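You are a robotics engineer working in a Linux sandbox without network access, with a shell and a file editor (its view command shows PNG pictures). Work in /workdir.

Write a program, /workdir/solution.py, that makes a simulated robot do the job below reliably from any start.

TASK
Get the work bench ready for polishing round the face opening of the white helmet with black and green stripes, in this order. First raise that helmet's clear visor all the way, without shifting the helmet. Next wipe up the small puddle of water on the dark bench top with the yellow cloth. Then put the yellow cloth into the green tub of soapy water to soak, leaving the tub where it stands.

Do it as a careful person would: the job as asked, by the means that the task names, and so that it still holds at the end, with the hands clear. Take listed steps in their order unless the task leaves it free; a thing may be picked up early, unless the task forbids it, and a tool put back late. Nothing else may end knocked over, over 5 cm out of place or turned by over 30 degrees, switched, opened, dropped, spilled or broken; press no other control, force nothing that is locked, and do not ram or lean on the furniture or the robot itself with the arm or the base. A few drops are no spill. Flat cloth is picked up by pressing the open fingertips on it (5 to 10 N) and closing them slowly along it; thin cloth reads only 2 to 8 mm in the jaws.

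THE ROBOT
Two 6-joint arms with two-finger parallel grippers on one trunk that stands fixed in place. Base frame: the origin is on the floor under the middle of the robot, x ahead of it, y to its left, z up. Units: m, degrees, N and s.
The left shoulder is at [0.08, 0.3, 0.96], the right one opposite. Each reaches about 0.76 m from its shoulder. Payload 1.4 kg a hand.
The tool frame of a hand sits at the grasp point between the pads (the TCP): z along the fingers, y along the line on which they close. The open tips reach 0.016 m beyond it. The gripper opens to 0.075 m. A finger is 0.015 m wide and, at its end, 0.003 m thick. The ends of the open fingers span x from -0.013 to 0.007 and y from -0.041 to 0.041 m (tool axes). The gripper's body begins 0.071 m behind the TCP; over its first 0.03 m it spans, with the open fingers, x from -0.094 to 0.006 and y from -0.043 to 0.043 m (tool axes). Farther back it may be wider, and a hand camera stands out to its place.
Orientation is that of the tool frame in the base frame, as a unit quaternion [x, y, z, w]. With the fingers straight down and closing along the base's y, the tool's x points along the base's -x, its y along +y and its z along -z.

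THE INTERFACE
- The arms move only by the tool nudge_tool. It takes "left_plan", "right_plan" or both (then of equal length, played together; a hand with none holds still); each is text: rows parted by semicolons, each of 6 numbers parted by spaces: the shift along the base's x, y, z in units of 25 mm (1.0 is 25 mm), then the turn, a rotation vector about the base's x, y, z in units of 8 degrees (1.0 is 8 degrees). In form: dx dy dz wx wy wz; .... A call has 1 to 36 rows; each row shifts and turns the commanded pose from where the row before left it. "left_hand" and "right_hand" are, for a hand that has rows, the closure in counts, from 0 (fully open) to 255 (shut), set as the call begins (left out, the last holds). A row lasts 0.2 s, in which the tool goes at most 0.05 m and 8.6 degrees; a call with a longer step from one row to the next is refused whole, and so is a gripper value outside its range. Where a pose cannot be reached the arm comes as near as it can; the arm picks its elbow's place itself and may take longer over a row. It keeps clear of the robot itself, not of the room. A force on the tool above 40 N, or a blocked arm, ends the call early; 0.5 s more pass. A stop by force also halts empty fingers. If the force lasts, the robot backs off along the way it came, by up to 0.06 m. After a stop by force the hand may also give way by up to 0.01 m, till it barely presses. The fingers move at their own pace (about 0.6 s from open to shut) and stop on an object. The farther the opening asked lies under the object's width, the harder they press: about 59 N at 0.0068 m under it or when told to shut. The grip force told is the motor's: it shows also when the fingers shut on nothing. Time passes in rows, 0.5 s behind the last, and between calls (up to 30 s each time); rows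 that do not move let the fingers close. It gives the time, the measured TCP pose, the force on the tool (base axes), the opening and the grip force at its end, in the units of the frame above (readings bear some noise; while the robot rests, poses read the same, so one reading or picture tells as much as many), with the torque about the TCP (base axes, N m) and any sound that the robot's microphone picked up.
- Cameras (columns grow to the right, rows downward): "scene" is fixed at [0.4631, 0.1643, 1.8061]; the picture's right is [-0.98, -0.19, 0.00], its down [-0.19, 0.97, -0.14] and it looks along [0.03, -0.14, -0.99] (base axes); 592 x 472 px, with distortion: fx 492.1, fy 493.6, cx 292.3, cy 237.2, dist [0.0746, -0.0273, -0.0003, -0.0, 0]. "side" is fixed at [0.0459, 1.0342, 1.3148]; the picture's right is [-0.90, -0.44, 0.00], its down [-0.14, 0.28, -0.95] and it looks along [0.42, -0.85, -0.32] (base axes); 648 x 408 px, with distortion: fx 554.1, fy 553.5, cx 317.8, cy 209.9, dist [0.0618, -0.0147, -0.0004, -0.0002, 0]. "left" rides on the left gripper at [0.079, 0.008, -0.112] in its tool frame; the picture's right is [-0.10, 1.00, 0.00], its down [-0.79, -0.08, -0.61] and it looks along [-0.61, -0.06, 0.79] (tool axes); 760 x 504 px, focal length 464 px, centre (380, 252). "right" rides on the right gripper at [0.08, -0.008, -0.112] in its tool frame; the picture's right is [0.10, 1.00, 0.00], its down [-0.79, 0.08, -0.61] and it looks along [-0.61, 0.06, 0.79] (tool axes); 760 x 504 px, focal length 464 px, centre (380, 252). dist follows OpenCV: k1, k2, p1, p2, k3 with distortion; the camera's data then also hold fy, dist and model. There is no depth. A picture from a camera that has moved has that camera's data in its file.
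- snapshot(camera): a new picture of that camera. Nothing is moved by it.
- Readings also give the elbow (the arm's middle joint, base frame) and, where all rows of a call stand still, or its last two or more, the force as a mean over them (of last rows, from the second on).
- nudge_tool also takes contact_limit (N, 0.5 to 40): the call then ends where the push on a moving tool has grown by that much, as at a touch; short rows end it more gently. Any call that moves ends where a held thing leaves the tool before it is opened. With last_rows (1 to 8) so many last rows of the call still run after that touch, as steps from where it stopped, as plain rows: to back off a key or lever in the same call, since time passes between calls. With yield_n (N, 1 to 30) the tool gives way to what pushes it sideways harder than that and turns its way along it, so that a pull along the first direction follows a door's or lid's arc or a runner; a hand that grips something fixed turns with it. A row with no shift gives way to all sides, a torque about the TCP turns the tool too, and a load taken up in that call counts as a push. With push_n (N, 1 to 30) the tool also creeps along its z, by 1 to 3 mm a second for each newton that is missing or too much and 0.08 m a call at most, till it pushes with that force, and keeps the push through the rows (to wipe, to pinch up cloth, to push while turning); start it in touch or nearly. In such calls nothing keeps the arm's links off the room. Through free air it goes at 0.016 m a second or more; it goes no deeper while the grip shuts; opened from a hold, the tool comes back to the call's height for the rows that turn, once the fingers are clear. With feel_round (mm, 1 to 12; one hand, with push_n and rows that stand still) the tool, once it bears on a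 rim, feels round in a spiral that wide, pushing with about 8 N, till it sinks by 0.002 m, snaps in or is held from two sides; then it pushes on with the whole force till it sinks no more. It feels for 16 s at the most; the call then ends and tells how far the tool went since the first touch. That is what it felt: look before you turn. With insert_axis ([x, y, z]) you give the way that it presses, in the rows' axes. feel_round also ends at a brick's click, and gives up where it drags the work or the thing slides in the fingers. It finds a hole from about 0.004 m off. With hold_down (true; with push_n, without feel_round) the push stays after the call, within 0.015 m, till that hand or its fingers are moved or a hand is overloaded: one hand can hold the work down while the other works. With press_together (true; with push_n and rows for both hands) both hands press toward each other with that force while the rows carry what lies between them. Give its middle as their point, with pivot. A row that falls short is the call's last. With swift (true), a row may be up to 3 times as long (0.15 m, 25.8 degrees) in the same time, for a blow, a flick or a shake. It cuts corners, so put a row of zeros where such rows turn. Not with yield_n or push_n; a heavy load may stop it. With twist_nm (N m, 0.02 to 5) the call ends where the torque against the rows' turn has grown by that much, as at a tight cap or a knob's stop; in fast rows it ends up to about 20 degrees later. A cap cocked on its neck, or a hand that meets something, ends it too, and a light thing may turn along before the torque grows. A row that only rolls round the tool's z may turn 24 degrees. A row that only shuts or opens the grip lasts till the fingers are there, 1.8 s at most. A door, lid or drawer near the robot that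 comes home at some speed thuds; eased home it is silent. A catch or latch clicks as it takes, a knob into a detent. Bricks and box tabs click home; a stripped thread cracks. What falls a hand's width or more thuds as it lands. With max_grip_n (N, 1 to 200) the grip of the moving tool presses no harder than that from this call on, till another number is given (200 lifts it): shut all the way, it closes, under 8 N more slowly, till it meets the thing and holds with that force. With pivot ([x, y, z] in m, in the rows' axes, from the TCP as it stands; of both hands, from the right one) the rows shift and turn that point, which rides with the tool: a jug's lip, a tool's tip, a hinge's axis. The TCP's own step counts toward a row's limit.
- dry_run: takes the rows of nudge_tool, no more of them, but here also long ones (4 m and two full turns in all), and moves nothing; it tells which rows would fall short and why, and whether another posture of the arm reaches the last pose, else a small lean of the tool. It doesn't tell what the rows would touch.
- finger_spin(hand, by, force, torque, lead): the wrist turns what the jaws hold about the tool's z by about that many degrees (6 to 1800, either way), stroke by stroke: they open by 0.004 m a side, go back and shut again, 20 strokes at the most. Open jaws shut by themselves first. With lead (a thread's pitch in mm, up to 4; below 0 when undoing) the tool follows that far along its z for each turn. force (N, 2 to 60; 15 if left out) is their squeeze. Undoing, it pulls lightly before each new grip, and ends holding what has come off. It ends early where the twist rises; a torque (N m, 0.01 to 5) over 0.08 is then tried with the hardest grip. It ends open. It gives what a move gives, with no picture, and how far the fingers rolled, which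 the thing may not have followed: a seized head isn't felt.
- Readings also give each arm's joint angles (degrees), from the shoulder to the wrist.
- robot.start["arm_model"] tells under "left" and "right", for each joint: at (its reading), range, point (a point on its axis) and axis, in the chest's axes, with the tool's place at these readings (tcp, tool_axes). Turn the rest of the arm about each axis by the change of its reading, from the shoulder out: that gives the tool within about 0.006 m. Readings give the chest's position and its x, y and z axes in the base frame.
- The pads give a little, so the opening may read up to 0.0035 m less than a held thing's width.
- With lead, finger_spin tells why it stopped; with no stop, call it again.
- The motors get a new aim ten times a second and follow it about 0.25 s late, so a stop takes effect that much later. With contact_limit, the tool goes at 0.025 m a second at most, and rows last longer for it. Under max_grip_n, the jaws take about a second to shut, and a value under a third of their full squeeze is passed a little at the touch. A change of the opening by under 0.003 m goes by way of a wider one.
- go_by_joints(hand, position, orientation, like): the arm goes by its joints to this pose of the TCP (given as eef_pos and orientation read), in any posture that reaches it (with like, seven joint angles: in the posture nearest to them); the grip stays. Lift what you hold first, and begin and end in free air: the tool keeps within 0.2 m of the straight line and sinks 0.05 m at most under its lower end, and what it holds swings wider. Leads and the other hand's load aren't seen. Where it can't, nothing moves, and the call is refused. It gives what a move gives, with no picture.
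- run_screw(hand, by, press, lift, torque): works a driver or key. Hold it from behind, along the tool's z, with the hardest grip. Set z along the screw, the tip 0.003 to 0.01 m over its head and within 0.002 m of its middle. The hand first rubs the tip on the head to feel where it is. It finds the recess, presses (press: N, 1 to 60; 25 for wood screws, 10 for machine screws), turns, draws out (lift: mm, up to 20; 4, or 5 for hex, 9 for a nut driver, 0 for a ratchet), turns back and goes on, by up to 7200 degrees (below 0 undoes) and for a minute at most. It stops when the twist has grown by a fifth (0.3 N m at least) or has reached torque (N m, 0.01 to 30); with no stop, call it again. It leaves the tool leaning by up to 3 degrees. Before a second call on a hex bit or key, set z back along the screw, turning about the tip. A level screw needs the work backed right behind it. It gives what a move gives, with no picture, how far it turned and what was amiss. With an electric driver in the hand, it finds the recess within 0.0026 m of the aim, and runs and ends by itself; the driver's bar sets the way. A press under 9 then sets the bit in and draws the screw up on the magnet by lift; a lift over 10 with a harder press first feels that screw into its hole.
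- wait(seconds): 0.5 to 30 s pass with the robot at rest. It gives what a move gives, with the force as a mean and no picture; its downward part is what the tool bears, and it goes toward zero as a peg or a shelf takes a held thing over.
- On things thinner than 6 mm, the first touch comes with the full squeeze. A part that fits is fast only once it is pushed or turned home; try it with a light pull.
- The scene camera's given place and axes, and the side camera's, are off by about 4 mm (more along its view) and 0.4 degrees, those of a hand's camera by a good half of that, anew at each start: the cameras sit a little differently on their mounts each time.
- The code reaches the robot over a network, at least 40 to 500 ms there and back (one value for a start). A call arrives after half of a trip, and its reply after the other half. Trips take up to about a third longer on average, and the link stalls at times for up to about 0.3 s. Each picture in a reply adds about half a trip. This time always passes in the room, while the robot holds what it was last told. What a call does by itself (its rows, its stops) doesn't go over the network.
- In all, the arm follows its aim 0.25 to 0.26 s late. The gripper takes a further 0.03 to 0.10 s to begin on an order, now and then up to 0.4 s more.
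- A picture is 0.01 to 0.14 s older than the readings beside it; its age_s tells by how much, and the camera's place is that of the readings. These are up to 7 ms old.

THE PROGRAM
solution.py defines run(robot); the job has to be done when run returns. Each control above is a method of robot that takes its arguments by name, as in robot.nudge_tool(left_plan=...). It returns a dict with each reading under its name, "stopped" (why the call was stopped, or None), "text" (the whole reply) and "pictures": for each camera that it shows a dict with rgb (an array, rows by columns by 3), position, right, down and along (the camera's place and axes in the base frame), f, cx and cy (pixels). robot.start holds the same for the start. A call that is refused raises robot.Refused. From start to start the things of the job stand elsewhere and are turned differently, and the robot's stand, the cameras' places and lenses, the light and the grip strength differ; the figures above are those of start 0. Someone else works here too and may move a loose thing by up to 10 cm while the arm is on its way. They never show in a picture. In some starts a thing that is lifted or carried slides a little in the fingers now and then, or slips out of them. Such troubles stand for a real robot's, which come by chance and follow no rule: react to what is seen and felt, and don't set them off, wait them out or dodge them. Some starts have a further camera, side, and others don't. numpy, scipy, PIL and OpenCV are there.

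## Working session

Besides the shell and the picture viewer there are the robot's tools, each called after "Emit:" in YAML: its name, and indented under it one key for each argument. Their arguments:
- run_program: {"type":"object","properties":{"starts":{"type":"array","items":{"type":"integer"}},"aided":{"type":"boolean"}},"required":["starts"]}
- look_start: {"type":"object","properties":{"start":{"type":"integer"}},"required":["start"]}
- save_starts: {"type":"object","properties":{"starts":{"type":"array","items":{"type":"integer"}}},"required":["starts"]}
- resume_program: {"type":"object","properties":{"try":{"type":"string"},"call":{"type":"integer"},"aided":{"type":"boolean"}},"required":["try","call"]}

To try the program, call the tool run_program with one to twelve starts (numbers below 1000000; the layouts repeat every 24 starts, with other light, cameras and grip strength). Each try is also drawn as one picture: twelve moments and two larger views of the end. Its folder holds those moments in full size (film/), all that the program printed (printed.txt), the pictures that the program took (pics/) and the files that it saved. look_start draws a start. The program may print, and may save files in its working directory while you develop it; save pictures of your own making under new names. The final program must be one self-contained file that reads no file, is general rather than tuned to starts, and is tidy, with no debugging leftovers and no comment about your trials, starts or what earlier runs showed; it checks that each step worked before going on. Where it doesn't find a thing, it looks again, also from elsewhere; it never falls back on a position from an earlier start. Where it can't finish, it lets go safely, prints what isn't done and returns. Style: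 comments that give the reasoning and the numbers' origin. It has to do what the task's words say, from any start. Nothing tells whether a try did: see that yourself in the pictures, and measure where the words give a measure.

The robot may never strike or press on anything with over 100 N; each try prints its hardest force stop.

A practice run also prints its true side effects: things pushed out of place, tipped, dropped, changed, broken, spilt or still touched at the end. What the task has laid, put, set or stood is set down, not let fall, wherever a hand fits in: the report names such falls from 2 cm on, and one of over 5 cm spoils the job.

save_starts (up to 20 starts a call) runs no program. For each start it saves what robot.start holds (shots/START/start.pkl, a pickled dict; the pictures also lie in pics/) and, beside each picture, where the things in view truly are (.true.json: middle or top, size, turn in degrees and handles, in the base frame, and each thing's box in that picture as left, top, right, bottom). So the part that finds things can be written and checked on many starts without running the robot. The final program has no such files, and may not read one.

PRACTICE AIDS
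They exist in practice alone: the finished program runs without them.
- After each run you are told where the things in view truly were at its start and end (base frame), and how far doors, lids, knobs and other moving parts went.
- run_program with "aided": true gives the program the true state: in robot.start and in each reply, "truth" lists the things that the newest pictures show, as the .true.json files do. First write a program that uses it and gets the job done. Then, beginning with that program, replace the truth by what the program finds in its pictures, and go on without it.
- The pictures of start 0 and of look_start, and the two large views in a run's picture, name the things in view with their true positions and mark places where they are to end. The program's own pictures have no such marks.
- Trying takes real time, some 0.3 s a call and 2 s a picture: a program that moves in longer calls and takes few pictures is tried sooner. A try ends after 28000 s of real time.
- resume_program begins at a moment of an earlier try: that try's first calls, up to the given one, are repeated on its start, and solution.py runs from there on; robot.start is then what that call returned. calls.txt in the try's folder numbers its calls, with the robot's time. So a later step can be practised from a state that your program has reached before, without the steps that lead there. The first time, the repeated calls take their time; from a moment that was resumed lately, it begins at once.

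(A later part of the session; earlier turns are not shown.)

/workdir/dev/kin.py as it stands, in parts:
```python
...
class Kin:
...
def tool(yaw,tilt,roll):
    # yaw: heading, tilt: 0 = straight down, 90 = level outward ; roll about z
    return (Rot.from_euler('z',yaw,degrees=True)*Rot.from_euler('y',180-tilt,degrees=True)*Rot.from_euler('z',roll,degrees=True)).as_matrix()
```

```bash
cd /workdir; cat > dev/base.py <<'E'

class Arm:
    def __init__(s,robot,hand):
        s.robot=robot; s.hand=hand; s.last=robot.start; s.kin=Kin(robot.start,hand)
        s.cp,s.cR=s.pose()
    def pose(s):
        return np.array(s.last[s.hand+'_eef_pos']),Rot.from_quat(s.last[s.hand+'_orientation']).as_matrix()
    def path(s,poses,grip=None,step=0.03,turn=7.0,rest=0,**kw):
        rows=[];p0,R0=s.cp,s.cR
        for p,R in poses:
            p=np.array(p,float)
            w=Rot.from_matrix(R@R0.T).as_rotvec(degrees=True)
            n=max(1,int(np.ceil(max(np.linalg.norm(p-p0)/step,np.linalg.norm(w)/turn))))
            rows+=[np.r_[(p-p0)/0.025,w/8]/n]*n; p0,R0=p,R
        rows+=[np.zeros(6)]*rest
        for i in range(0,len(rows),36):
            a={s.hand+'_plan':';'.join(' '.join('%.4f'%v for v in r) for r in rows[i:i+36])}
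            if grip is not None: a[s.hand+'_hand']=grip
            s.last=s.robot.nudge_tool(**a,**kw)
            if s.last['stopped']: break
        s.cp,s.cR=p0,R0
        p,R=s.pose()
        print(s.hand,'t',s.last['clock'],'cmd',p0.round(4),'err mm',((p-p0)*1000).round(1),'deg',Rot.from_matrix(R@R0.T).as_rotvec(degrees=True).round(1),'F',s.last[s.hand+'_force'],'gap',s.last[s.hand+'_finger_gap'],s.last['stopped'],list(s.last.get('pictures',{})))
        return s.last
    def go(s,p,R=None,**kw):
        return s.path([(p,s.cR if R is None else R)],**kw)
def truth(r,name):
    for t in r.get('truth',[]):
        if t['name']==name: return t
E
cat > dev/e1.py <<'E'
def run(robot):
    np.set_printoptions(suppress=True,linewidth=160)
    print(type(robot.start['truth']), str(robot.start['truth'])[:300])
    L=Arm(robot,'left')
    r=L.go(L.cp+[0,0,0.1]); print(r['text']); print(list(r))
    r=L.go(L.cp); r=L.go(L.cp); r=L.go(L.cp)
    v=truth(robot.start,'white helmet visor'); piv=np.array(v['pivot'])
    L.go([0.5,0.25,1.08],tool(-10,40,0),grip=0); robot.snapshot(camera='left')
    L.go([0.58,0.2,1.1],tool(-10,30,0)); robot.snapshot(camera='left')
    L.go([0.55,0.2,0.95],tool(-10,55,0)); robot.snapshot(camera='left')
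    L.go([0.55,0.22,0.95],tool(-30,70,-90)); robot.snapshot(camera='left')
    L.go([0.60,0.18,0.85],tool(-30,70,-90),grip=255); robot.snapshot(camera='left'); robot.snapshot(camera='side'); robot.snapshot(camera='scene')
    L.go([0.66,0.17,0.82],tool(-12,70,-90)); robot.snapshot(camera='left'); robot.snapshot(camera='side'); robot.snapshot(camera='scene')
    L.go([0.55,0.22,0.95],tool(-12,70,-90))
    L.go([0.55,0.22,0.95],tool(-12,70,0))
    L.go([0.55,0.22,0.95],tool(15,70,90)); robot.snapshot(camera='left')
    L.go([0.60,0.22,0.85],tool(10,70,90)); robot.snapshot(camera='left')
    L.go([0.66,0.17,0.82],tool(-12,70,90)); robot.snapshot(camera='left'); robot.snapshot(camera='side'); r=robot.snapshot(camera='scene')
    print(r['text'],list(r))
E
cat dev/kin.py dev/base.py dev/e1.py > solution.py
```

```text
(no output)
```

Emit:
run_program:
  starts: [0]
  aided: true

```text
start 0: the program ran to its end; ended at 37 s after 30 calls; force stops 0; side effects: helmet white visor was not taken as far as it goes; picture: runs/003_start0/film.png
truly, at the start (base frame, m): white helmet visor middle [0.794, 0.165, 0.887], turned to 19.8 degrees (shut 0.0, open 75.0); yellow polishing cloth middle [0.513, 0.293, 0.753]; green tub middle [0.475, -0.095, 0.814], turned -67.0 degrees; grey helmet visor middle [0.638, 0.543, 0.86], turned to -0.0 degrees (shut 0.0, open 75.0); orange applicator sponge middle [0.662, 0.108, 0.762]; paper cup middle [0.747, 0.349, 0.781], turned -68.0 degrees; grey buffing cloth middle [0.717, -0.154, 0.759]; chin strap ring middle [0.701, 0.495, 0.755], turned -90.0 degrees; tissue scrap middle [0.774, 0.392, 0.754]; black and yellow helmet middle [0.478, -0.409, 0.483], turned 180.0 degrees; matt black helmet middle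 [0.67, -0.627, 0.764], turned 0.0 degrees; grey helmet middle [0.638, 0.629, 0.879], turned 0.0 degrees; black and yellow helmet visor middle [0.478, -0.315, 0.453], turned to -0.0 degrees (shut 0.0, open 75.0)
truly, at the end (base frame, m): white helmet visor middle [0.794, 0.165, 0.887], turned to 19.8 degrees (shut 0.0, open 75.0); yellow polishing cloth middle [0.513, 0.293, 0.753]; green tub middle [0.475, -0.095, 0.814], turned -67.0 degrees; orange applicator sponge middle [0.662, 0.108, 0.762]; paper cup middle [0.747, 0.349, 0.781], turned -68.0 degrees; tissue scrap middle [0.774, 0.392, 0.754]; grey work mat middle [0.876, 0.208, 0.751]; white helmet left chin strap middle [0.912, 0.12, 0.768]; white helmet middle [0.902, 0.16, 0.881], turned -92.0 degrees; chin strap ring middle [0.701, 0.495, 0.755], turned -90.0 degrees; cork sanding block middle [0.839, -0.08, 0.772], turned -87.0 degrees; cotton swab middle [0.843, -0.092, 0.789], turned -92.0 degrees; grey buffing cloth middle [0.717, -0.154, 0.759]; grey helmet visor middle [0.638, 0.543, 0.86], turned to -0.0 degrees (shut 0.0, open 75.0); white helmet left vent slider middle [0.947, 0.098, 0.996], slid to -0.0 (shut 0.0, open 0.009); yellow glue pack middle [0.831, -0.142, 0.881], turned -88.0 degrees
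truly, parts that move: white helmet visor turns from 0 (shut) to 75 (open) degrees: 19.8 at the start, 19.8 to 19.8 on the way, 19.8 at the end; grey helmet visor turns from 0 (shut) to 75 (open) degrees: -0 at the start, -0 to -0 on the way, -0 at the end; black and yellow helmet visor turns from 0 (shut) to 75 (open) degrees: -0 at the start, -0 to -0 on the way, -0 at the end; white helmet right vent slider slides from 0 (shut) to 9 (open) mm: -0 at the start, -0 to -0 on the way, -0 at the end; white helmet left vent slider slides from 0 (shut) to 9 (open) mm: -0 at the start, -0 to -0 on the way, -0 at the end
.5]
right_wrist_torque: [-0.01, 0.0, 0.0]
right_finger_gap: 0.0748
right_grasp_force: 0.0
right_joint angles: [-0.4, 26.8, 0.0, 93.3, 59.6, 90.3, -0.3]
right_elbow: [0.2015, -0.3005, 1.1943]
left joints allow a turn about the tool's z of: [120.0, -120.0]
chest position: [0.0001, -0.0001, 0.9601]
chest axes: [[1.0, 0.0, 0.0], [0.0, 1.0, 0.0], [0.0, 0.0, 1.0]]
['stopped', 'text', 'clock', 'left_eef_pos', 'left_orientation', 'left_force', 'left_wrist_torque', 'left_finger_gap', 'left_grasp_force', 'left_joint angles', 'left_elbow', 'right_eef_pos', 'right_orientation', 'right_force', 'right_wrist_torque', 'right_finger_gap', 'right_grasp_force', 'right_joint angles', 'right_elbow', "left joints allow a turn about the tool's z of", 'chest position', 'chest axes', 'truth', 'pictures']
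left t 2.6 cmd [0.3967 0.2996 0.9852] err mm [-0.2 -0.7 -5.2] deg [0.1 0.8 0.1] F [-0.1, -0.8, -2.1] gap 0.075 None []
left t 3.6 cmd [0.3967 0.2996 0.9852] err mm [-0.1 -0.7 -5.1] deg [0.1 0.8 0.1] F [0.1, -1.3, -1.3] gap 0.075 None []
left t 4.7 cmd [0.3967 0.2996 0.9852] err mm [-0.1 -0.6 -5.1] deg [0.1 0.8 0.1] F [-0.4, -0.5, -0.9] gap 0.075 None []
left t 6.8 cmd [0.5  0.25 1.08] err mm [ 0.4  1.2 -4. ] deg [0.1 0.7 0.7] F [7.0, 0.3, 4.6] gap 0.075 None []
left t 8.8 cmd [0.58 0.2  1.1 ] err mm [-35.2  22.3  -3.8] deg [-1.  -4.9 -0.3] F [-2.8, 0.2, -0.6] gap 0.075 None []
left t 11.4 cmd [0.55 0.2  0.95] err mm [-32.   21.2 -10.1] deg [-0.8 -4.  -0.3] F [7.5, 0.1, 0.0] gap 0.075 None []
left t 15.2 cmd [0.55 0.22 0.95] err mm [-32.6  20.4  -4.6] deg [ 1.8 -1.2  3.9] F [-1.4, -1.4, 3.0] gap 0.075 None []
left t 17.3 cmd [0.6  0.18 0.85] err mm [-35.9  22.3  -7.2] deg [ 1.5 -0.7  3.9] F [-5.3, 0.9, 4.5] gap 0.0002 None []
left t 20.4 cmd [0.66 0.17 0.82] err mm [-34.2  22.9  -3.5] deg [ 1.3 -0.7  4. ] F [-0.3, 1.1, 0.0] gap 0.0002 None []
left t 24.0 cmd [0.55 0.22 0.95] err mm [-30.4  19.6  -6.5] deg [ 1.1 -0.7  4.3] F [5.0, 0.9, -2.6] gap 0.0002 None []
left t 27.4 cmd [0.55 0.22 0.95] err mm [-35.5  22.1 -14.4] deg [-1.3 -3.1  0.4] F [0.2, 0.2, -3.8] gap 0.0002 None []
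left t 30.6 cmd [0.55 0.22 0.95] err mm [-33.9  21.6  -6.1] deg [-2.  -0.6 -3.7] F [-2.4, 1.5, 0.9] gap 0.0002 None []
left t 32.9 cmd [0.6  0.22 0.85] err mm [-36.6  20.1  -7.1] deg [-1.7 -0.  -3.8] F [-3.9, 1.2, 3.3] gap 0.0002 None []
left t 35.0 cmd [0.66 0.17 0.82] err mm [-35.2  19.1  -3. ] deg [-1.9 -0.4 -3.7] F [-4.8, 0.8, 4.0] gap 0.0002 None []
taken ['stopped', 'text', 'taken', 'truth', 'pictures']
```

```bash
cd /workdir; ls runs/003_start0 runs/003_start0/pics; cat runs/003_start0/calls.txt | cut -c1-150 | head -12; head -c 2500 runs/003_start0/printed.txt; cat > dev/mont.py <<'E'
import sys,cv2,numpy as np
# mont.py out cols width files...
out,cols,w=sys.argv[1],int(sys.argv[2]),int(sys.argv[3]); ims=[]
for f in sys.argv[4:]:
    im=cv2.imread(f); h=int(w*504/760); k=min(w/im.shape[1],h/im.shape[0]); im=cv2.resize(im,None,fx=k,fy=k,interpolation=cv2.INTER_AREA if k<1 else cv2.INTER_CUBIC)
    c=np.zeros((h,w,3),np.uint8); c[:im.shape[0],:im.shape[1]]=im[:h,:w]
    p=f.split('/'); cv2.putText(c,(p[1] if len(p)>2 else '')+' '+p[-1][:-4],(4,16),0,0.5,(0,0,255),1); ims.append(c)
while len(ims)%cols: ims.append(ims[0]*0)
cv2.imwrite(out,np.vstack([np.hstack(ims[i:i+cols]) for i in range(0,len(ims),cols)]))
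E
python3 dev/mont.py dev/z.png 3 640 $(ls runs/003_start0/pics/*_left.png | grep -v /000)
```

```text
runs/003_start0:
calls.txt
film
film.png
pics
printed.txt
solution.py

runs/003_start0/pics:
000_left.json
000_left.png
000_right.json
000_right.png
000_scene.json
000_scene.png
000_side.json
000_side.png
007_left.json
007_left.png
009_left.json
009_left.png
011_left.json
011_left.png
014_left.json
014_left.png
016_left.json
016_left.png
017_side.json
017_side.png
018_scene.json
018_scene.png
020_left.json
020_left.png
021_side.json
021_side.png
022_scene.json
022_scene.png
027_left.json
027_left.png
030_left.json
030_left.png
032_left.json
032_left.png
033_side.json
033_side.png
034_scene.json
034_scene.png
1 1.6 s nudge_tool
2 2.6 s nudge_tool
3 3.6 s nudge_tool
4 4.7 s nudge_tool
5 6.8 s nudge_tool
6 7.2 s snapshot
7 8.8 s nudge_tool
8 9.1 s snapshot
9 11.4 s nudge_tool
10 11.7 s snapshot
11 15.2 s nudge_tool
12 15.5 s snapshot
<class 'list'> [{'name': 'white helmet visor', 'centre': [0.794, 0.165, 0.887], 'handles': [[0.718, 0.099, 0.838]], 'moves': 'turns', 'axis': [0.04, 1.0, 0.0], 'pivot': [0.902, 0.16, 0.876], 'now': 19.8, 'shut_open': [0.0, 75.0]}, {'name': 'yellow polishing cloth', 'centre': [0.513, 0.293, 0.753], 'corners': [[0.5
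left t 1.6 cmd [0.3967 0.2996 0.9852] err mm [-0.3 -0.6 -5.3] deg [0.1 0.9 0.1] F [-1.2, -0.9, -2.7] gap 0.075 None []
clock: 1.6
left_eef_pos: [0.3964, 0.299, 0.9799]
left_orientation: [0.004, 1.0, 0.004, -0.008]
left_force: [-1.2, -0.9, -2.7]
left_wrist_torque: [0.0, -0.02, -0.01]
left_finger_gap: 0.075
left_grasp_force: 0.0
left_joint angles: [0.3, 25.2, 0.0, 73.8, 81.8, 90.4, -0.2]
left_elbow: [0.1937, 0.3001, 1.1968]
right_eef_pos: [0.3982, -0.3032, 0.8844]
right_orientation: [0.001, 1.0, -0.003, 0.003]
right_force: [0.0, 0.2, -0.5]
right_wrist_torque: [-0.01, 0.0, 0.0]
right_finger_gap: 0.0748
right_grasp_force: 0.0
right_joint angles: [-0.4, 26.8, 0.0, 93.3, 59.6, 90.3, -0.3]
right_elbow: [0.2015, -0.3005, 1.1943]
left joints allow a turn about the tool's z of: [120.0, -120.0]
chest position: [0.0001, -0.0001, 0.9601]
chest axes: [[1.0, 0.0, 0.0], [0.0, 1.0, 0.0], [0.0, 0.0, 1.0]]
['stopped', 'text', 'clock', 'left_eef_pos', 'left_orientation', 'left_force', 'left_wrist_torque', 'left_finger_gap', 'left_grasp_force', 'left_joint angles', 'left_elbow', 'right_eef_pos', 'right_orientation', 'right_force', 'right_wrist_torque', 'right_finger_gap', 'right_grasp_force', 'right_joint angles', 'right_elbow', "left joints allow a turn about the tool's z of", 'chest position', 'chest axes', 'truth', 'pictures']
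left t 2.6 cmd [0.3967 0.2996 0.9852] err mm [-0.2 -0.7 -5.2] deg [0.1 0.8 0.1] F [-0.1, -0.8, -2.1] gap 0.075 None []
left t 3.6 cmd [0.3967 0.2996 0.9852] err mm [-0.1 -0.7 -5.1] deg [0.1 0.8 0.1] F [0.1, -1.3, -1.3] gap 0.075 None []
left t 4.7 cmd [0.3967 0.2996 0.9852] err mm [-0.1 -0.6 -5.1] deg [0.1 0.8 0.1] F [-0.4, -0.5, -0.9] gap 0.075 None []
left t 6.8 cmd [0.5  0.25 1.08] err mm [ 0.4  1.2 -4. ] deg [0.1 0.7 0.7] F [7.0, 0.3, 4.6] gap 0.075 None []
left t 8.8 cmd [0.58 0.2  1.1 ] err mm [-35.2  22.3  -3.8] deg [-1.  -4.9 -0.3] F [-2.8, 0.2, -0.6] gap 0.075 None []
left t 11.4 cmd [0.55 0.2  0.95] err mm [-32.   21.2 -10.1] deg [-0.8 -4.  -0.3] F [7.5, 0.1, 0.0] gap 0.075 None []
left t 15.2 cmd [0.55 0.22 0.95] err mm [-32.6  20.4  -4.6] deg [ 1.8 -1.2  3.9] F [-1.4, -1.4, 3.0] gap 0.075 None []
left t 17.3 cmd [0.6  0.18 0.85] 
```

View /workdir/dev/z.png

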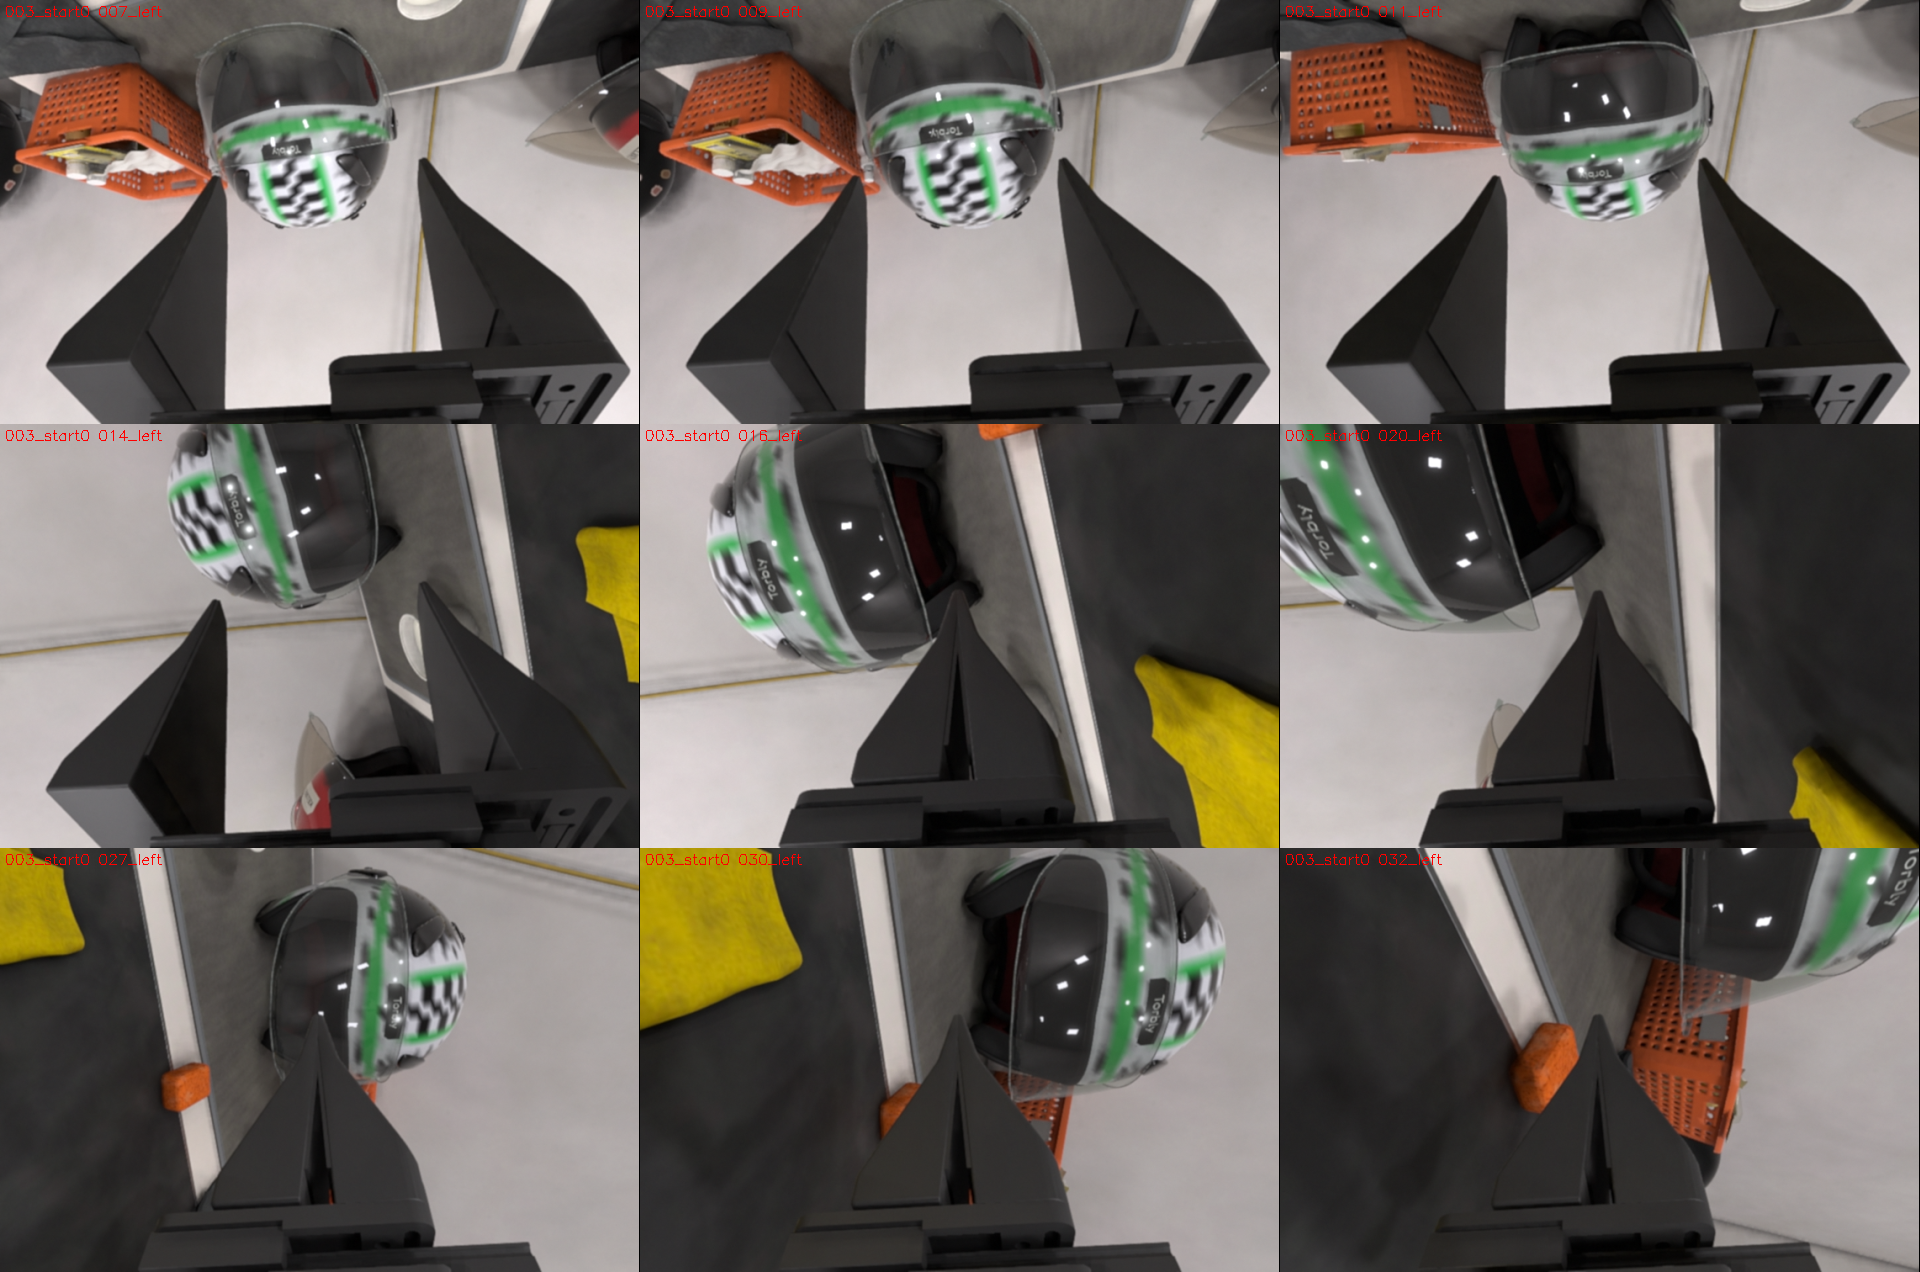

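```bash
cd /workdir; cat > dev/u.py <<'E'
import cv2,numpy as np,json,glob,os,pickle,sys
from scipy.spatial.transform import Rotation as Rot
np.set_printoptions(precision=4,suppress=True,linewidth=160)
def load(path):
    j=json.load(open(path.replace('.png','.json'))); j['rgb']=cv2.imread(path)[...,::-1].copy(); return j
class Cam:
    def __init__(s,j):
        s.rgb=j['rgb']; s.p=np.array(j['position'],float)
        s.R=Rot.from_matrix(np.array([j['right'],j['down'],j['along']]).T).as_matrix()
        s.K=np.array([[j['f'],0,j['cx']],[0,j.get('fy',j['f']),j['cy']],[0,0,1.]]); s.d=np.array(j.get('dist',np.zeros(5)),float)
    def proj(s,P):
        c=(np.asarray(P,float)-s.p)@s.R; x=c[...,:2]/c[...,2:]; r=(x**2).sum(-1,keepdims=True)
        x=x*(1+s.d[0]*r+s.d[1]*r*r)
        return x*[s.K[0,0],s.K[1,1]]+s.K[:2,2]
    def ray(s,uv):
        x=cv2.undistortPoints(np.asarray(uv,float).reshape(-1,1,2),s.K,s.d).reshape(-1,2)
        return np.c_[x,np.ones(len(x))]@s.R.T
    def onz(s,uv,z):
        r=s.ray(uv); return s.p+r*((z-s.p[2])/r[:,2])[:,None]
def things(s):
    T={}
    for f in glob.glob(f'/workdir/shots/{s}/pics/*.true.json'):
        for t in json.load(open(f))['things']: T[t['name']]=t
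    return T
def hframe(s):
    v=things(s)['white helmet visor']; o=np.array(v['pivot'])
    yaw=180-2.3 if v['axis'][1]>0.9 else 180+42.7
    return o,Rot.from_euler('z',yaw,degrees=True).as_matrix()
def starts(): return sorted(int(x) for x in os.listdir('/workdir/shots') if os.path.exists(f'/workdir/shots/{x}/start.pkl'))
def shot(s,c): return Cam(load(f'/workdir/shots/{s}/pics/000_{c}.png'))
def zoom(cam,c,half,n=600,gamma=0.7):
    z=(np.array(c)-cam.p)@cam.R[:,2]; u,v=cam.proj(c); k=n/(2*half*cam.K[0,0]/z)
    M=np.array([[k,0,n/2-k*u],[0,k,n/2-k*v]])
    o=cv2.warpAffine(cam.rgb[...,::-1],M,(n,n),flags=cv2.INTER_CUBIC)
    return (255*(o/255.)**gamma).astype(np.uint8),(lambda P: cam.proj(P)*k+M[:,2])
def poly(im,uv,col,closed=False,th=1): cv2.polylines(im,[np.round(np.asarray(uv)*16).astype(np.int32)],closed,col,th,cv2.LINE_AA,4)
def dots(im,uv,col,r=1.5):
    for p in np.asarray(uv).reshape(-1,2):
        if np.all(np.abs(p)<1e4): cv2.circle(im,tuple(np.round(p*16).astype(int)),int(r*16),col,-1,cv2.LINE_AA,4)
def tile(ims,cols):
    ims=list(ims)
    while len(ims)%cols: ims.append(ims[0]*0)
    return np.vstack([np.hstack(ims[i:i+cols]) for i in range(0,len(ims),cols)])
E
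cat > dev/t2.py <<'E'
from u import *
a=np.radians(np.arange(-90,91,10))
# lower edge guess in the helmet frame
E=np.c_[0.205*np.cos(a)**0.8,0.122*np.sin(a),-0.036+0*a]
ims=[]
for s,c in [(0,'side'),(11,'side'),(19,'side'),(1,'side'),(14,'scene'),(3,'scene')]:
    o,R=hframe(s); cam=shot(s,c); im,pr=zoom(cam,o+R@[.1,0,0],.17)
    dots(im,pr(o+E@R.T),(0,0,255),2); dots(im,pr(o+R@[.1865,.054,-.038]),(255,0,0),3); dots(im,pr(o+np.array([[0,.125,0],[0,-.125,0]])@R.T),(0,255,255),3)
    ims.append(im)
cv2.imwrite('/workdir/dev/z.png',tile(ims,3))
E
cd dev; python3 t2.py
```

```text
(no output)
```

View /workdir/dev/z.png

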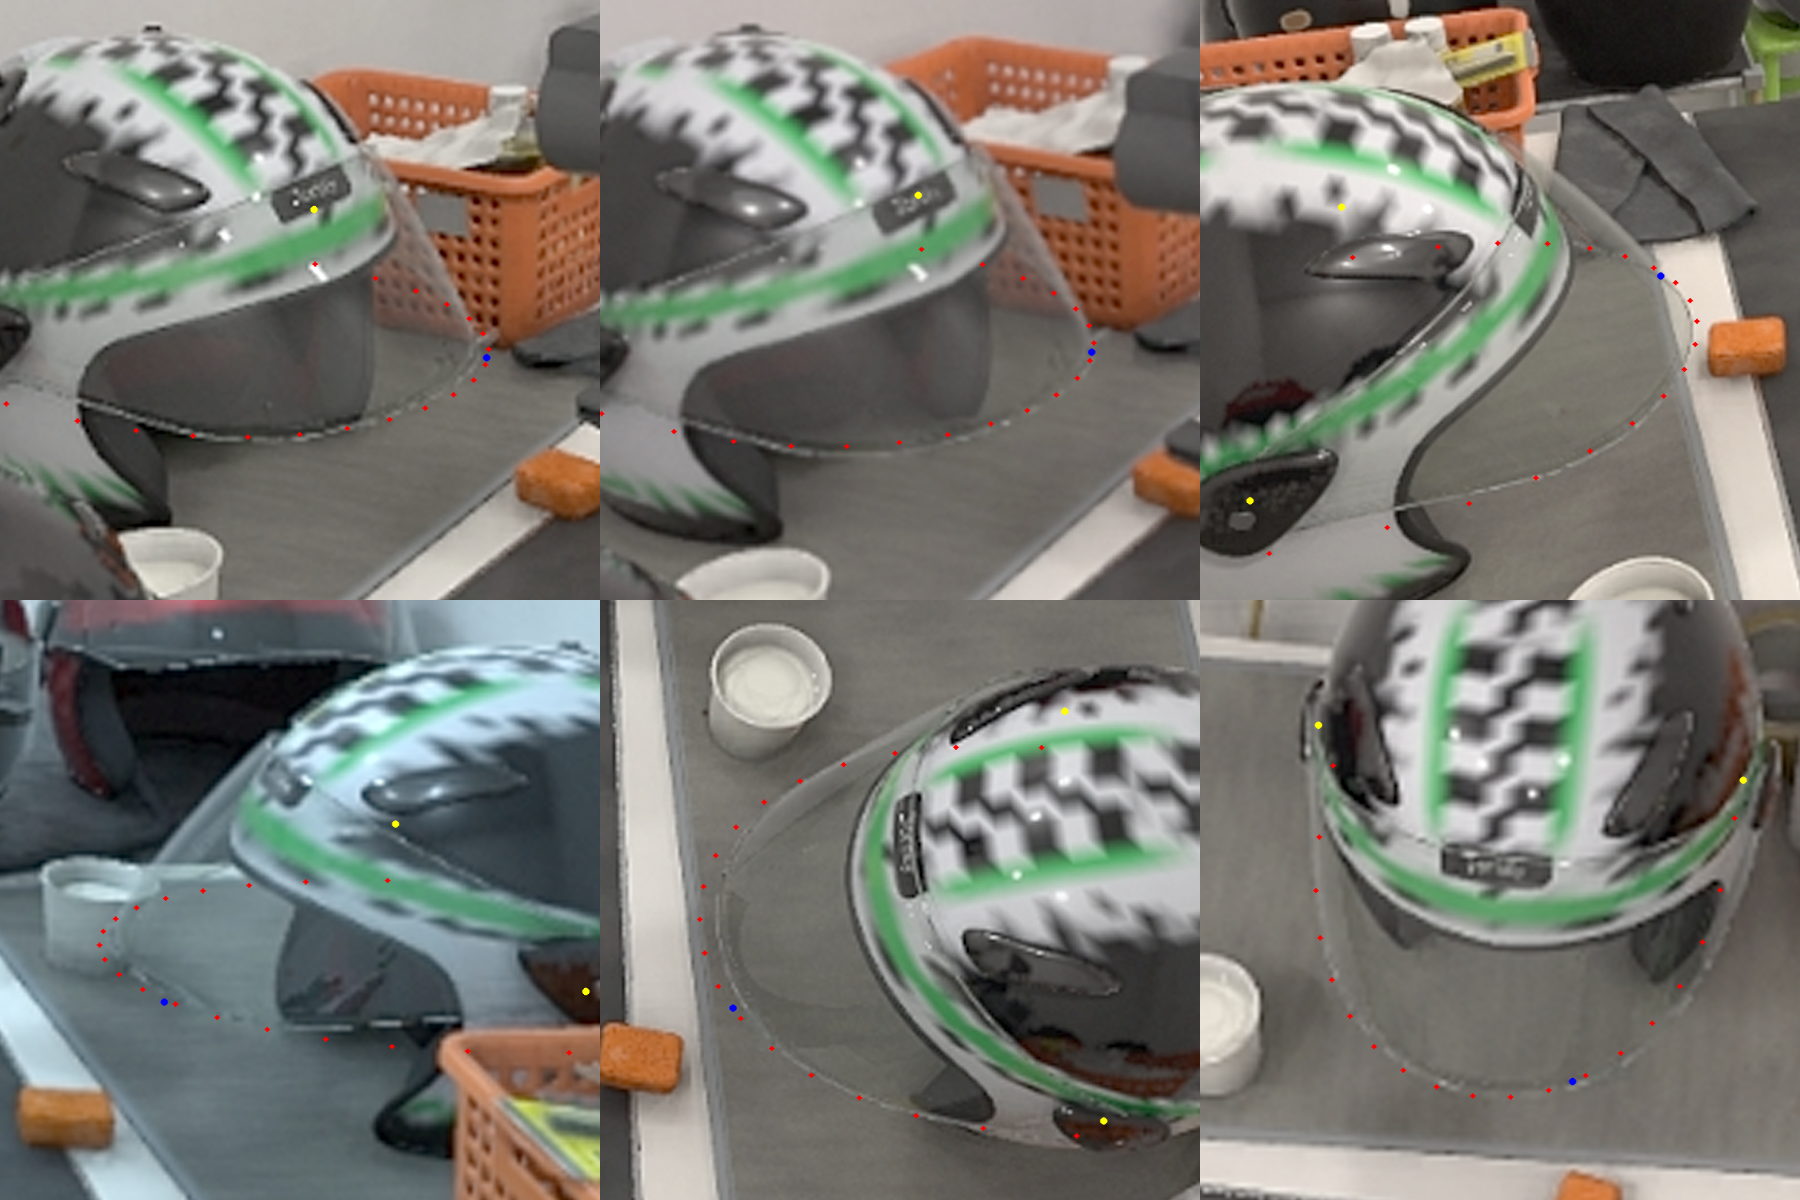

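```bash
cd /workdir; cat > dev/base.py <<'E'

class Arm:
    def __init__(s,robot,hand):
        s.robot=robot; s.hand=hand; s.last=robot.start; s.kin=Kin(robot.start,hand)
    def pose(s):
        return np.array(s.last[s.hand+'_eef_pos']),Rot.from_quat(s.last[s.hand+'_orientation']).as_matrix()
    def path(s,poses,grip=None,step=0.03,turn=7.0,rest=0,tag='',**kw):
        rows=[];p0,R0=s.pose()
        for p,R in poses:
            p=np.array(p,float)
            w=Rot.from_matrix(R@R0.T).as_rotvec(degrees=True)
            n=max(1,int(np.ceil(max(np.linalg.norm(p-p0)/step,np.linalg.norm(w)/turn))))
            rows+=[np.r_[(p-p0)/0.025,w/8]/n]*n; p0,R0=p,R
        rows+=[np.zeros(6)]*rest
        for i in range(0,len(rows),36):
            a={s.hand+'_plan':';'.join(' '.join('%.4f'%v for v in r) for r in rows[i:i+36])}
            if grip is not None: a[s.hand+'_hand']=grip
            s.last=s.robot.nudge_tool(**a,**kw)
            if s.last['stopped']: break
        p,R=s.pose()
        print(tag,s.hand[0],'t',s.last['clock'],'at',p.round(4),'err',((p-p0)*1000).round(1),Rot.from_matrix(R@R0.T).as_rotvec(degrees=True).round(1),'F',s.last[s.hand+'_force'],'gap',s.last[s.hand+'_finger_gap'],s.last['stopped'] or '',s.last['text'].split('clock')[0][:300])
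        return s.last
    def go(s,p,R=None,**kw):
        return s.path([(p,s.pose()[1] if R is None else R)],**kw)
def truth(r,name):
    for t in r.get('truth',[]):
        if t['name']==name: return t
E
cat > dev/e2.py <<'E'
def run(robot):
    np.set_printoptions(suppress=True,linewidth=160)
    L=Arm(robot,'left')
    v=truth(robot.start,'white helmet visor'); piv=np.array(v['pivot']); ax=np.array(v['axis']); ax/=np.linalg.norm(ax)
    f=np.cross([0,0,1],ax); up=np.array([0,0,1.])
    pt=lambda r,el: piv+r*(f*np.cos(np.radians(el))+up*np.sin(np.radians(el)))
    e=pt(.2,-10); az=np.degrees(np.arctan2(e[1]-.3,e[0]-.06))
    R=tool(az,72,-90)
    L.go(L.pose()[0]+[0,0,0.08],grip=255)
    tip=lambda p:p-0.016*R[:,2]
    L.go(tip(pt(.26,-12))+[0,0,.1],R)
    L.go(tip(pt(.25,-12)),R); robot.snapshot(camera='left')
    L.go(tip(pt(.185,-17)),R,step=.015); robot.snapshot(camera='left'); robot.snapshot(camera='side')
    for el in range(-14,53,3):
        L.go(tip(pt(.185,el)),R,step=.01)
        r=robot.snapshot(camera='left'); p,RR=L.pose(); d=p+0.016*RR[:,2]-piv
        v=truth(r,'white helmet visor');h=truth(r,'white helmet')
        print('   el %.1f r %.4f'%(np.degrees(np.arctan2(d[2],d@f)),np.hypot(d[2],d@f)),v and (v['now'],v['pivot']),h and (h['centre'],h['yaw'],h['tilt']))
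        if el in (10,40,46,52): robot.snapshot(camera='side'); robot.snapshot(camera='scene')
    L.go(tip(pt(.185,35)),R,step=.01)
    L.go(tip(pt(.3,25)),R,step=.02)
    robot.snapshot(camera='left'); robot.snapshot(camera='side'); robot.snapshot(camera='scene')
E
cat dev/kin.py dev/base.py dev/e2.py > solution.py
```

```text
(no output)
```

Emit:
run_program:
  starts: [0]
  aided: true

```text
start 0: the program ran to its end; ended at 58 s after 66 calls; force stops 0; side effects: none; picture: runs/004_start0/film.png
truly, at the start (base frame, m): white helmet visor middle [0.794, 0.165, 0.887], turned to 19.8 degrees (shut 0.0, open 75.0); yellow polishing cloth middle [0.513, 0.293, 0.753]; green tub middle [0.475, -0.095, 0.814], turned -67.0 degrees; grey helmet visor middle [0.638, 0.543, 0.86], turned to -0.0 degrees (shut 0.0, open 75.0); orange applicator sponge middle [0.662, 0.108, 0.762]; paper cup middle [0.747, 0.349, 0.781], turned -68.0 degrees; grey buffing cloth middle [0.717, -0.154, 0.759]; chin strap ring middle [0.701, 0.495, 0.755], turned -90.0 degrees; tissue scrap middle [0.774, 0.392, 0.754]; black and yellow helmet middle [0.478, -0.409, 0.483], turned 180.0 degrees; matt black helmet middle [0.67, -0.627, 0.764], turned 0.0 degrees; grey helmet middle [0.638, 0.629, 0.879], turned 0.0 degrees; black and yellow helmet visor middle [0.478, -0.315, 0.453], turned to -0.0 degrees (shut 0.0, open 75.0)
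truly, at the end (base frame, m): white helmet visor middle [0.858, 0.162, 0.971], turned to 75.0 degrees (shut 0.0, open 75.0); yellow polishing cloth middle [0.513, 0.293, 0.753]; green tub middle [0.475, -0.095, 0.814], turned -67.0 degrees; orange applicator sponge middle [0.662, 0.108, 0.762]; paper cup middle [0.747, 0.349, 0.781], turned -68.0 degrees; white helmet middle [0.911, 0.16, 0.881], turned -93.0 degrees; white helmet right vent slider middle [0.961, 0.217, 0.996], slid to -0.0 (shut 0.0, open 0.009); white helmet left vent slider middle [0.955, 0.097, 0.996], slid to -0.0 (shut 0.0, open 0.009); grey work mat middle [0.876, 0.208, 0.751]; tissue scrap middle [0.774, 0.392, 0.754]; grey buffing cloth middle [0.717, -0.154, 0.759]; white helmet right chin strap middle [0.921, 0.197, 0.768]; white helmet left chin strap middle [0.917, 0.122, 0.768]; yellow glue pack middle [0.831, -0.142, 0.881], turned -88.0 degrees; grey helmet visor middle [0.638, 0.543, 0.86], turned to -0.0 degrees (shut 0.0, open 75.0); spray button middle [0.954, -0.008, 0.896], slid to -0.0 (shut 0.0, open 0.005)
truly, parts that move: white helmet visor turns from 0 (shut) to 75 (open) degrees: 19.8 at the start, 19.7 to 75 on the way, 75 at the end; grey helmet visor turns from 0 (shut) to 75 (open) degrees: -0 at the start, -0 to -0 on the way, -0 at the end; black and yellow helmet visor turns from 0 (shut) to 75 (open) degrees: -0 at the start, -0 to -0 on the way, -0 at the end; white helmet left vent slider slides from 0 (shut) to 9 (open) mm: -0 at the start, -0 to -0 on the way, -0 at the end; spray button slides from 0 (shut) to 5 (open) mm: -0 at the start, -0 to -0 on the way, -0 at the end; white helmet right vent slider slides from 0 (shut) to 9 (open) mm: -0 at the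 start, -0 to -0 on the way, -0 at the end
0.903, 0.16, 0.876]) ([0.904, 0.16, 0.881], -93.0, 0)
 l t 31.1 at [0.7113 0.1704 0.9373] err [-1.   0.4 -3.9] [0.  0.2 0.1] F [-0.5, 0.1, -5.3] gap 0.0  
   el 17.7 r 0.1847 (50.3, [0.903, 0.16, 0.876]) ([0.904, 0.16, 0.881], -93.0, 0)
 l t 32.8 at [0.7168 0.1695 0.9514] err [ 1.1 -0.4  1.2] [-0.   0.1  0. ] F [-0.5, 0.0, -4.4] gap 0.0  
   el 22.5 r 0.1844 (54.6, [0.903, 0.16, 0.876]) ([0.904, 0.16, 0.881], -93.0, 0)
 l t 34.4 at [0.7192 0.1699 0.9573] err [-0.4  0.1 -1.8] [0.  0.2 0.1] F [-1.3, 0.7, -5.5] gap 0.0  
   el 24.4 r 0.1846 (56.7, [0.903, 0.16, 0.876]) ([0.904, 0.16, 0.881], -93.0, 0)
 l t 36.1 at [0.7243 0.1694 0.9695] err [ 0.4 -0.2  1.7] [0.  0.  0.1] F [-1.9, -0.1, -3.7] gap 0.0  
   el 28.5 r 0.1854 (60.2, [0.903, 0.16, 0.876]) ([0.904, 0.16, 0.881], -93.0, 0)
 l t 37.7 at [0.7294 0.1676 0.9835] err [ 0.8 -1.8  7.3] [-0.2 -1.2 -0.1] F [-9.9, 1.2, -3.7] gap 0.0  
   el 33.1 r 0.1882 (64.4, [0.903, 0.16, 0.876]) ([0.904, 0.16, 0.881], -93.0, 0)
 l t 39.4 at [0.7337 0.1691 0.9955] err [-0.1 -0.1 11.1] [-0.  -0.9 -0.1] F [-13.2, 1.5, -1.6] gap 0.0  
   el 36.8 r 0.1916 (68.0, [0.903, 0.16, 0.876]) ([0.904, 0.16, 0.881], -93.0, 0)
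 l t 40.9 at [0.7397 0.1685 1.0024] err [ 0.2 -0.5 10.1] [-0.1 -1.4 -0.2] F [-11.4, 0.7, -0.7] gap 0.0  
   el 39.6 r 0.1912 (70.7, [0.903, 0.16, 0.876]) ([0.904, 0.16, 0.881], -93.0, 0)
 l t 42.4 at [0.7459 0.1681 1.0075] err [ 0.4 -0.6  7.6] [-0.2 -1.3 -0.3] F [-9.1, 0.3, -0.5] gap 0.0  
   el 42.0 r 0.1898 (73.0, [0.903, 0.16, 0.876]) ([0.904, 0.16, 0.881], -93.0, 0)
 l t 45.0 at [0.7526 0.1676 1.0101] err [ 0.7 -0.9  3. ] [-0.2 -0.2 -0.2] F [-10.3, 1.1, -1.2] gap 0.0  
   el 43.8 r 0.1866 (74.7, [0.903, 0.16, 0.876]) ([0.904, 0.16, 0.881], -93.0, 0)
 l t 46.6 at [0.7571 0.1671 1.0083] err [-1.6 -1.1 -5.7] [ 0.   0.9 -0.2] F [-14.3, 1.3, -0.4] gap 0.0  
   el 44.3 r 0.1819 (75.0, [0.903, 0.16, 0.876]) ([0.904, 0.16, 0.881], -93.0, 0)
 l t 49.3 at [0.7637 0.167  1.01  ] err [ -2.1  -0.9 -10.6] [ 0.1  2.3 -0.1] F [-14.6, 0.7, -2.0] gap 0.0  
   el 46.1 r 0.1783 (75.0, [0.909, 0.159, 0.876]) ([0.909, 0.159, 0.882], -93.0, 0)
 l t 51.1 at [0.7721 0.1668 1.0158] err [ -1.2  -0.8 -10.9] [ 0.2  1.6 -0.2] F [-14.0, -0.2, -2.8] gap 0.0  
   el 49.4 r 0.1770 (75.0, [0.914, 0.159, 0.878]) ([0.915, 0.159, 0.884], -93.0, 2)
 l t 54.5 at [0.744  0.1721 0.9996] err [ 8.3  3.  12.5] [-0.2 -3.3  0.4] F [9.6, -0.9, -0.3] gap 0.0  
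 l t 56.7 at [0.6168 0.1784 1.0149] err [1.4 4.5 7.2] [-0.  -0.9  0.2] F [8.6, -0.8, -0.1] gap 0.0
```

```bash
cd /workdir; d=$(ls -d runs/* | tail -1); echo $d; cat $d/printed.txt
```

```text
runs/004_start0
 l t 1.4 at [0.3963 0.2988 0.9596] err [-0.4 -0.8 -5.6] [0.1 1.  0. ] F [4.5, -0.8, -1.3] gap 0.0  
 l t 5.2 at [0.6327 0.1751 0.9357] err [-0.3  1.9  8.8] [ 0.3 -0.   0.8] F [-1.0, 0.8, 3.0] gap 0.0  
 l t 6.9 at [0.6423 0.1724 0.8272] err [-0.5 -0.4 -1.8] [0.2 0.3 0.3] F [-2.5, 1.0, 2.4] gap 0.0  
 l t 9.2 at [0.7083 0.167  0.8248] err [-2.  -3.1 -2.1] [0.  0.2 0.1] F [-10.7, 1.3, 3.4] gap 0.0  
 l t 11.5 at [0.7083 0.17   0.826 ] err [  0.6  -0.2 -10.2] [-0.3  0.4 -0.5] F [3.7, -1.1, -5.2] gap 0.0  
   el -17.1 r 0.1872 (19.7, [0.902, 0.16, 0.876]) ([0.902, 0.16, 0.881], -93.0, 0)
 l t 13.2 at [0.7034 0.1713 0.8336] err [ -2.2   1.  -12. ] [ 0.2  1.7 -0.3] F [7.8, -0.4, -6.6] gap 0.0  
   el -14.6 r 0.1901 (20.8, [0.902, 0.16, 0.876]) ([0.902, 0.16, 0.881], -93.0, 0)
 l t 15.2 at [0.7017 0.1707 0.8465] err [-2.3  0.3 -8.7] [ 0.3  1.8 -0.1] F [2.1, -1.0, -4.1] gap 0.0  
   el -10.7 r 0.1890 (24.4, [0.902, 0.16, 0.876]) ([0.902, 0.16, 0.881], -93.0, 0)
 l t 16.9 at [0.701  0.1707 0.8555] err [-1.9  0.3 -9.3] [ 0.2  1.5 -0.1] F [4.6, -0.8, -5.4] gap 0.0  
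   el -7.9 r 0.1882 (26.7, [0.902, 0.16, 0.876]) ([0.902, 0.16, 0.881], -93.0, 0)
 l t 18.7 at [0.7026 0.1704 0.8748] err [ 0.2 -0.   0.3] [ 0.  -0.1 -0. ] F [3.2, 0.2, -6.0] gap 0.0  
   el -1.9 r 0.1847 (32.2, [0.904, 0.16, 0.876]) ([0.904, 0.16, 0.881], -93.0, 0)
 l t 20.2 at [0.7033 0.1705 0.8852] err [1.  0.1 1. ] [ 0.  -0.4  0. ] F [1.2, 0.6, -4.6] gap 0.0  
   el 1.4 r 0.1840 (35.2, [0.904, 0.16, 0.876]) ([0.904, 0.16, 0.881], -93.0, 0)
 l t 21.9 at [0.7047 0.172  0.901 ] err [2.  1.6 7.2] [ 0.1 -1.3  0.2] F [-3.5, -0.1, -2.6] gap 0.0  
   el 6.4 r 0.1836 (39.9, [0.904, 0.16, 0.876]) ([0.904, 0.16, 0.881], -93.0, 0)
 l t 23.4 at [0.7034 0.1696 0.9041] err [-0.2 -0.8  0.6] [-0.  -0.4  0.1] F [-0.5, 0.5, -5.9] gap 0.0  
   el 7.2 r 0.1852 (40.4, [0.904, 0.16, 0.876]) ([0.904, 0.16, 0.881], -93.0, 0)
 l t 25.0 at [0.7031 0.1708 0.9072] err [-1.9  0.5 -5.9] [-0.   0.8  0.3] F [-1.0, 1.2, -4.2] gap 0.0  
   el 8.0 r 0.1860 (41.3, [0.903, 0.16, 0.876]) ([0.904, 0.16, 0.881], -93.0, 0)
 l t 27.8 at [0.7077 0.1701 0.9226] err [ 0.7 -0.2  0. ] [0.  0.2 0.1] F [-4.8, 1.0, -3.8] gap 0.0  
   el 13.0 r 0.1843 (46.1, [0.903, 0.16, 0.876]) ([0.904, 0.16, 0.881], -93.0, 0)
 l t 29.5 at [0.7116 0.1711 0.9356] err [2.2 0.9 3.7] [ 0.  -0.4  0.3] F [1.5, 0.4, -3.2] gap 0.0  
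   el 17.3 r 0.1840 (49.8, [0.903, 0.16, 0.876]) ([0.904, 0.16, 0.881], -93.0, 0)
 l t 31.1 at [0.7113 0.1704 0.9373] err [-1.   0.4 -3.9] [0.  0.2 0.1] F [-0.5, 0.1, -5.3] gap 0.0  
   el 17.7 r 0.1847 (50.3, [0.903, 0.16, 0.876]) ([0.904, 0.16, 0.881], -93.0, 0)
 l t 32.8 at [0.7168 0.1695 0.9514] err [ 1.1 -0.4  1.2] [-0.   0.1  0. ] F [-0.5, 0.0, -4.4] gap 0.0  
   el 22.5 r 0.1844 (54.6, [0.903, 0.16, 0.876]) ([0.904, 0.16, 0.881], -93.0, 0)
 l t 34.4 at [0.7192 0.1699 0.9573] err [-0.4  0.1 -1.8] [0.  0.2 0.1] F [-1.3, 0.7, -5.5] gap 0.0  
   el 24.4 r 0.1846 (56.7, [0.903, 0.16, 0.876]) ([0.904, 0.16, 0.881], -93.0, 0)
 l t 36.1 at [0.7243 0.1694 0.9695] err [ 0.4 -0.2  1.7] [0.  0.  0.1] F [-1.9, -0.1, -3.7] gap 0.0  
   el 28.5 r 0.1854 (60.2, [0.903, 0.16, 0.876]) ([0.904, 0.16, 0.881], -93.0, 0)
 l t 37.7 at [0.7294 0.1676 0.9835] err [ 0.8 -1.8  7.3] [-0.2 -1.2 -0.1] F [-9.9, 1.2, -3.7] gap 0.0  
   el 33.1 r 0.1882 (64.4, [0.903, 0.16, 0.876]) ([0.904, 0.16, 0.881], -93.0, 0)
 l t 39.4 at [0.7337 0.1691 0.9955] err [-0.1 -0.1 11.1] [-0.  -0.9 -0.1] F [-13.2, 1.5, -1.6] gap 0.0  
   el 36.8 r 0.1916 (68.0, [0.903, 0.16, 0.876]) ([0.904, 0.16, 0.881], -93.0, 0)
 l t 40.9 at [0.7397 0.1685 1.0024] err [ 0.2 -0.5 10.1] [-0.1 -1.4 -0.2] F [-11.4, 0.7, -0.7] gap 0.0  
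   el 39.6 r 0.1912 (70.7, [0.903, 0.16, 0.876]) ([0.904, 0.16, 0.881], -93.0, 0)
 l t 42.4 at [0.7459 0.1681 1.0075] err [ 0.4 -0.6  7.6] [-0.2 -1.3 -0.3] F [-9.1, 0.3, -0.5] gap 0.0  
   el 42.0 r 0.1898 (73.0, [0.903, 0.16, 0.876]) ([0.904, 0.16, 0.881], -93.0, 0)
 l t 45.0 at [0.7526 0.1676 1.0101] err [ 0.7 -0.9  3. ] [-0.2 -0.2 -0.2] F [-10.3, 1.1, -1.2] gap 0.0  
   el 43.8 r 0.1866 (74.7, [0.903, 0.16, 0.876]) ([0.904, 0.16, 0.881], -93.0, 0)
 l t 46.6 at [0.7571 0.1671 1.0083] err [-1.6 -1.1 -5.7] [ 0.   0.9 -0.2] F [-14.3, 1.3, -0.4] gap 0.0  
   el 44.3 r 0.1819 (75.0, [0.903, 0.16, 0.876]) ([0.904, 0.16, 0.881], -93.0, 0)
 l t 49.3 at [0.7637 0.167  1.01  ] err [ -2.1  -0.9 -10.6] [ 0.1  2.3 -0.1] F [-14.6, 0.7, -2.0] gap 0.0  
   el 46.1 r 0.1783 (75.0, [0.909, 0.159, 0.876]) ([0.909, 0.159, 0.882], -93.0, 0)
 l t 51.1 at [0.7721 0.1668 1.0158] err [ -1.2  -0.8 -10.9] [ 0.2  1.6 -0.2] F [-14.0, -0.2, -2.8] gap 0.0  
   el 49.4 r 0.1770 (75.0, [0.914, 0.159, 0.878]) ([0.915, 0.159, 0.884], -93.0, 2)
 l t 54.5 at [0.744  0.1721 0.9996] err [ 8.3  3.  12.5] [-0.2 -3.3  0.4] F [9.6, -0.9, -0.3] gap 0.0  
 l t 56.7 at [0.6168 0.1784 1.0149] err [1.4 4.5 7.2] [-0.  -0.9  0.2] F [8.6, -0.8, -0.1] gap 0.0  
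```

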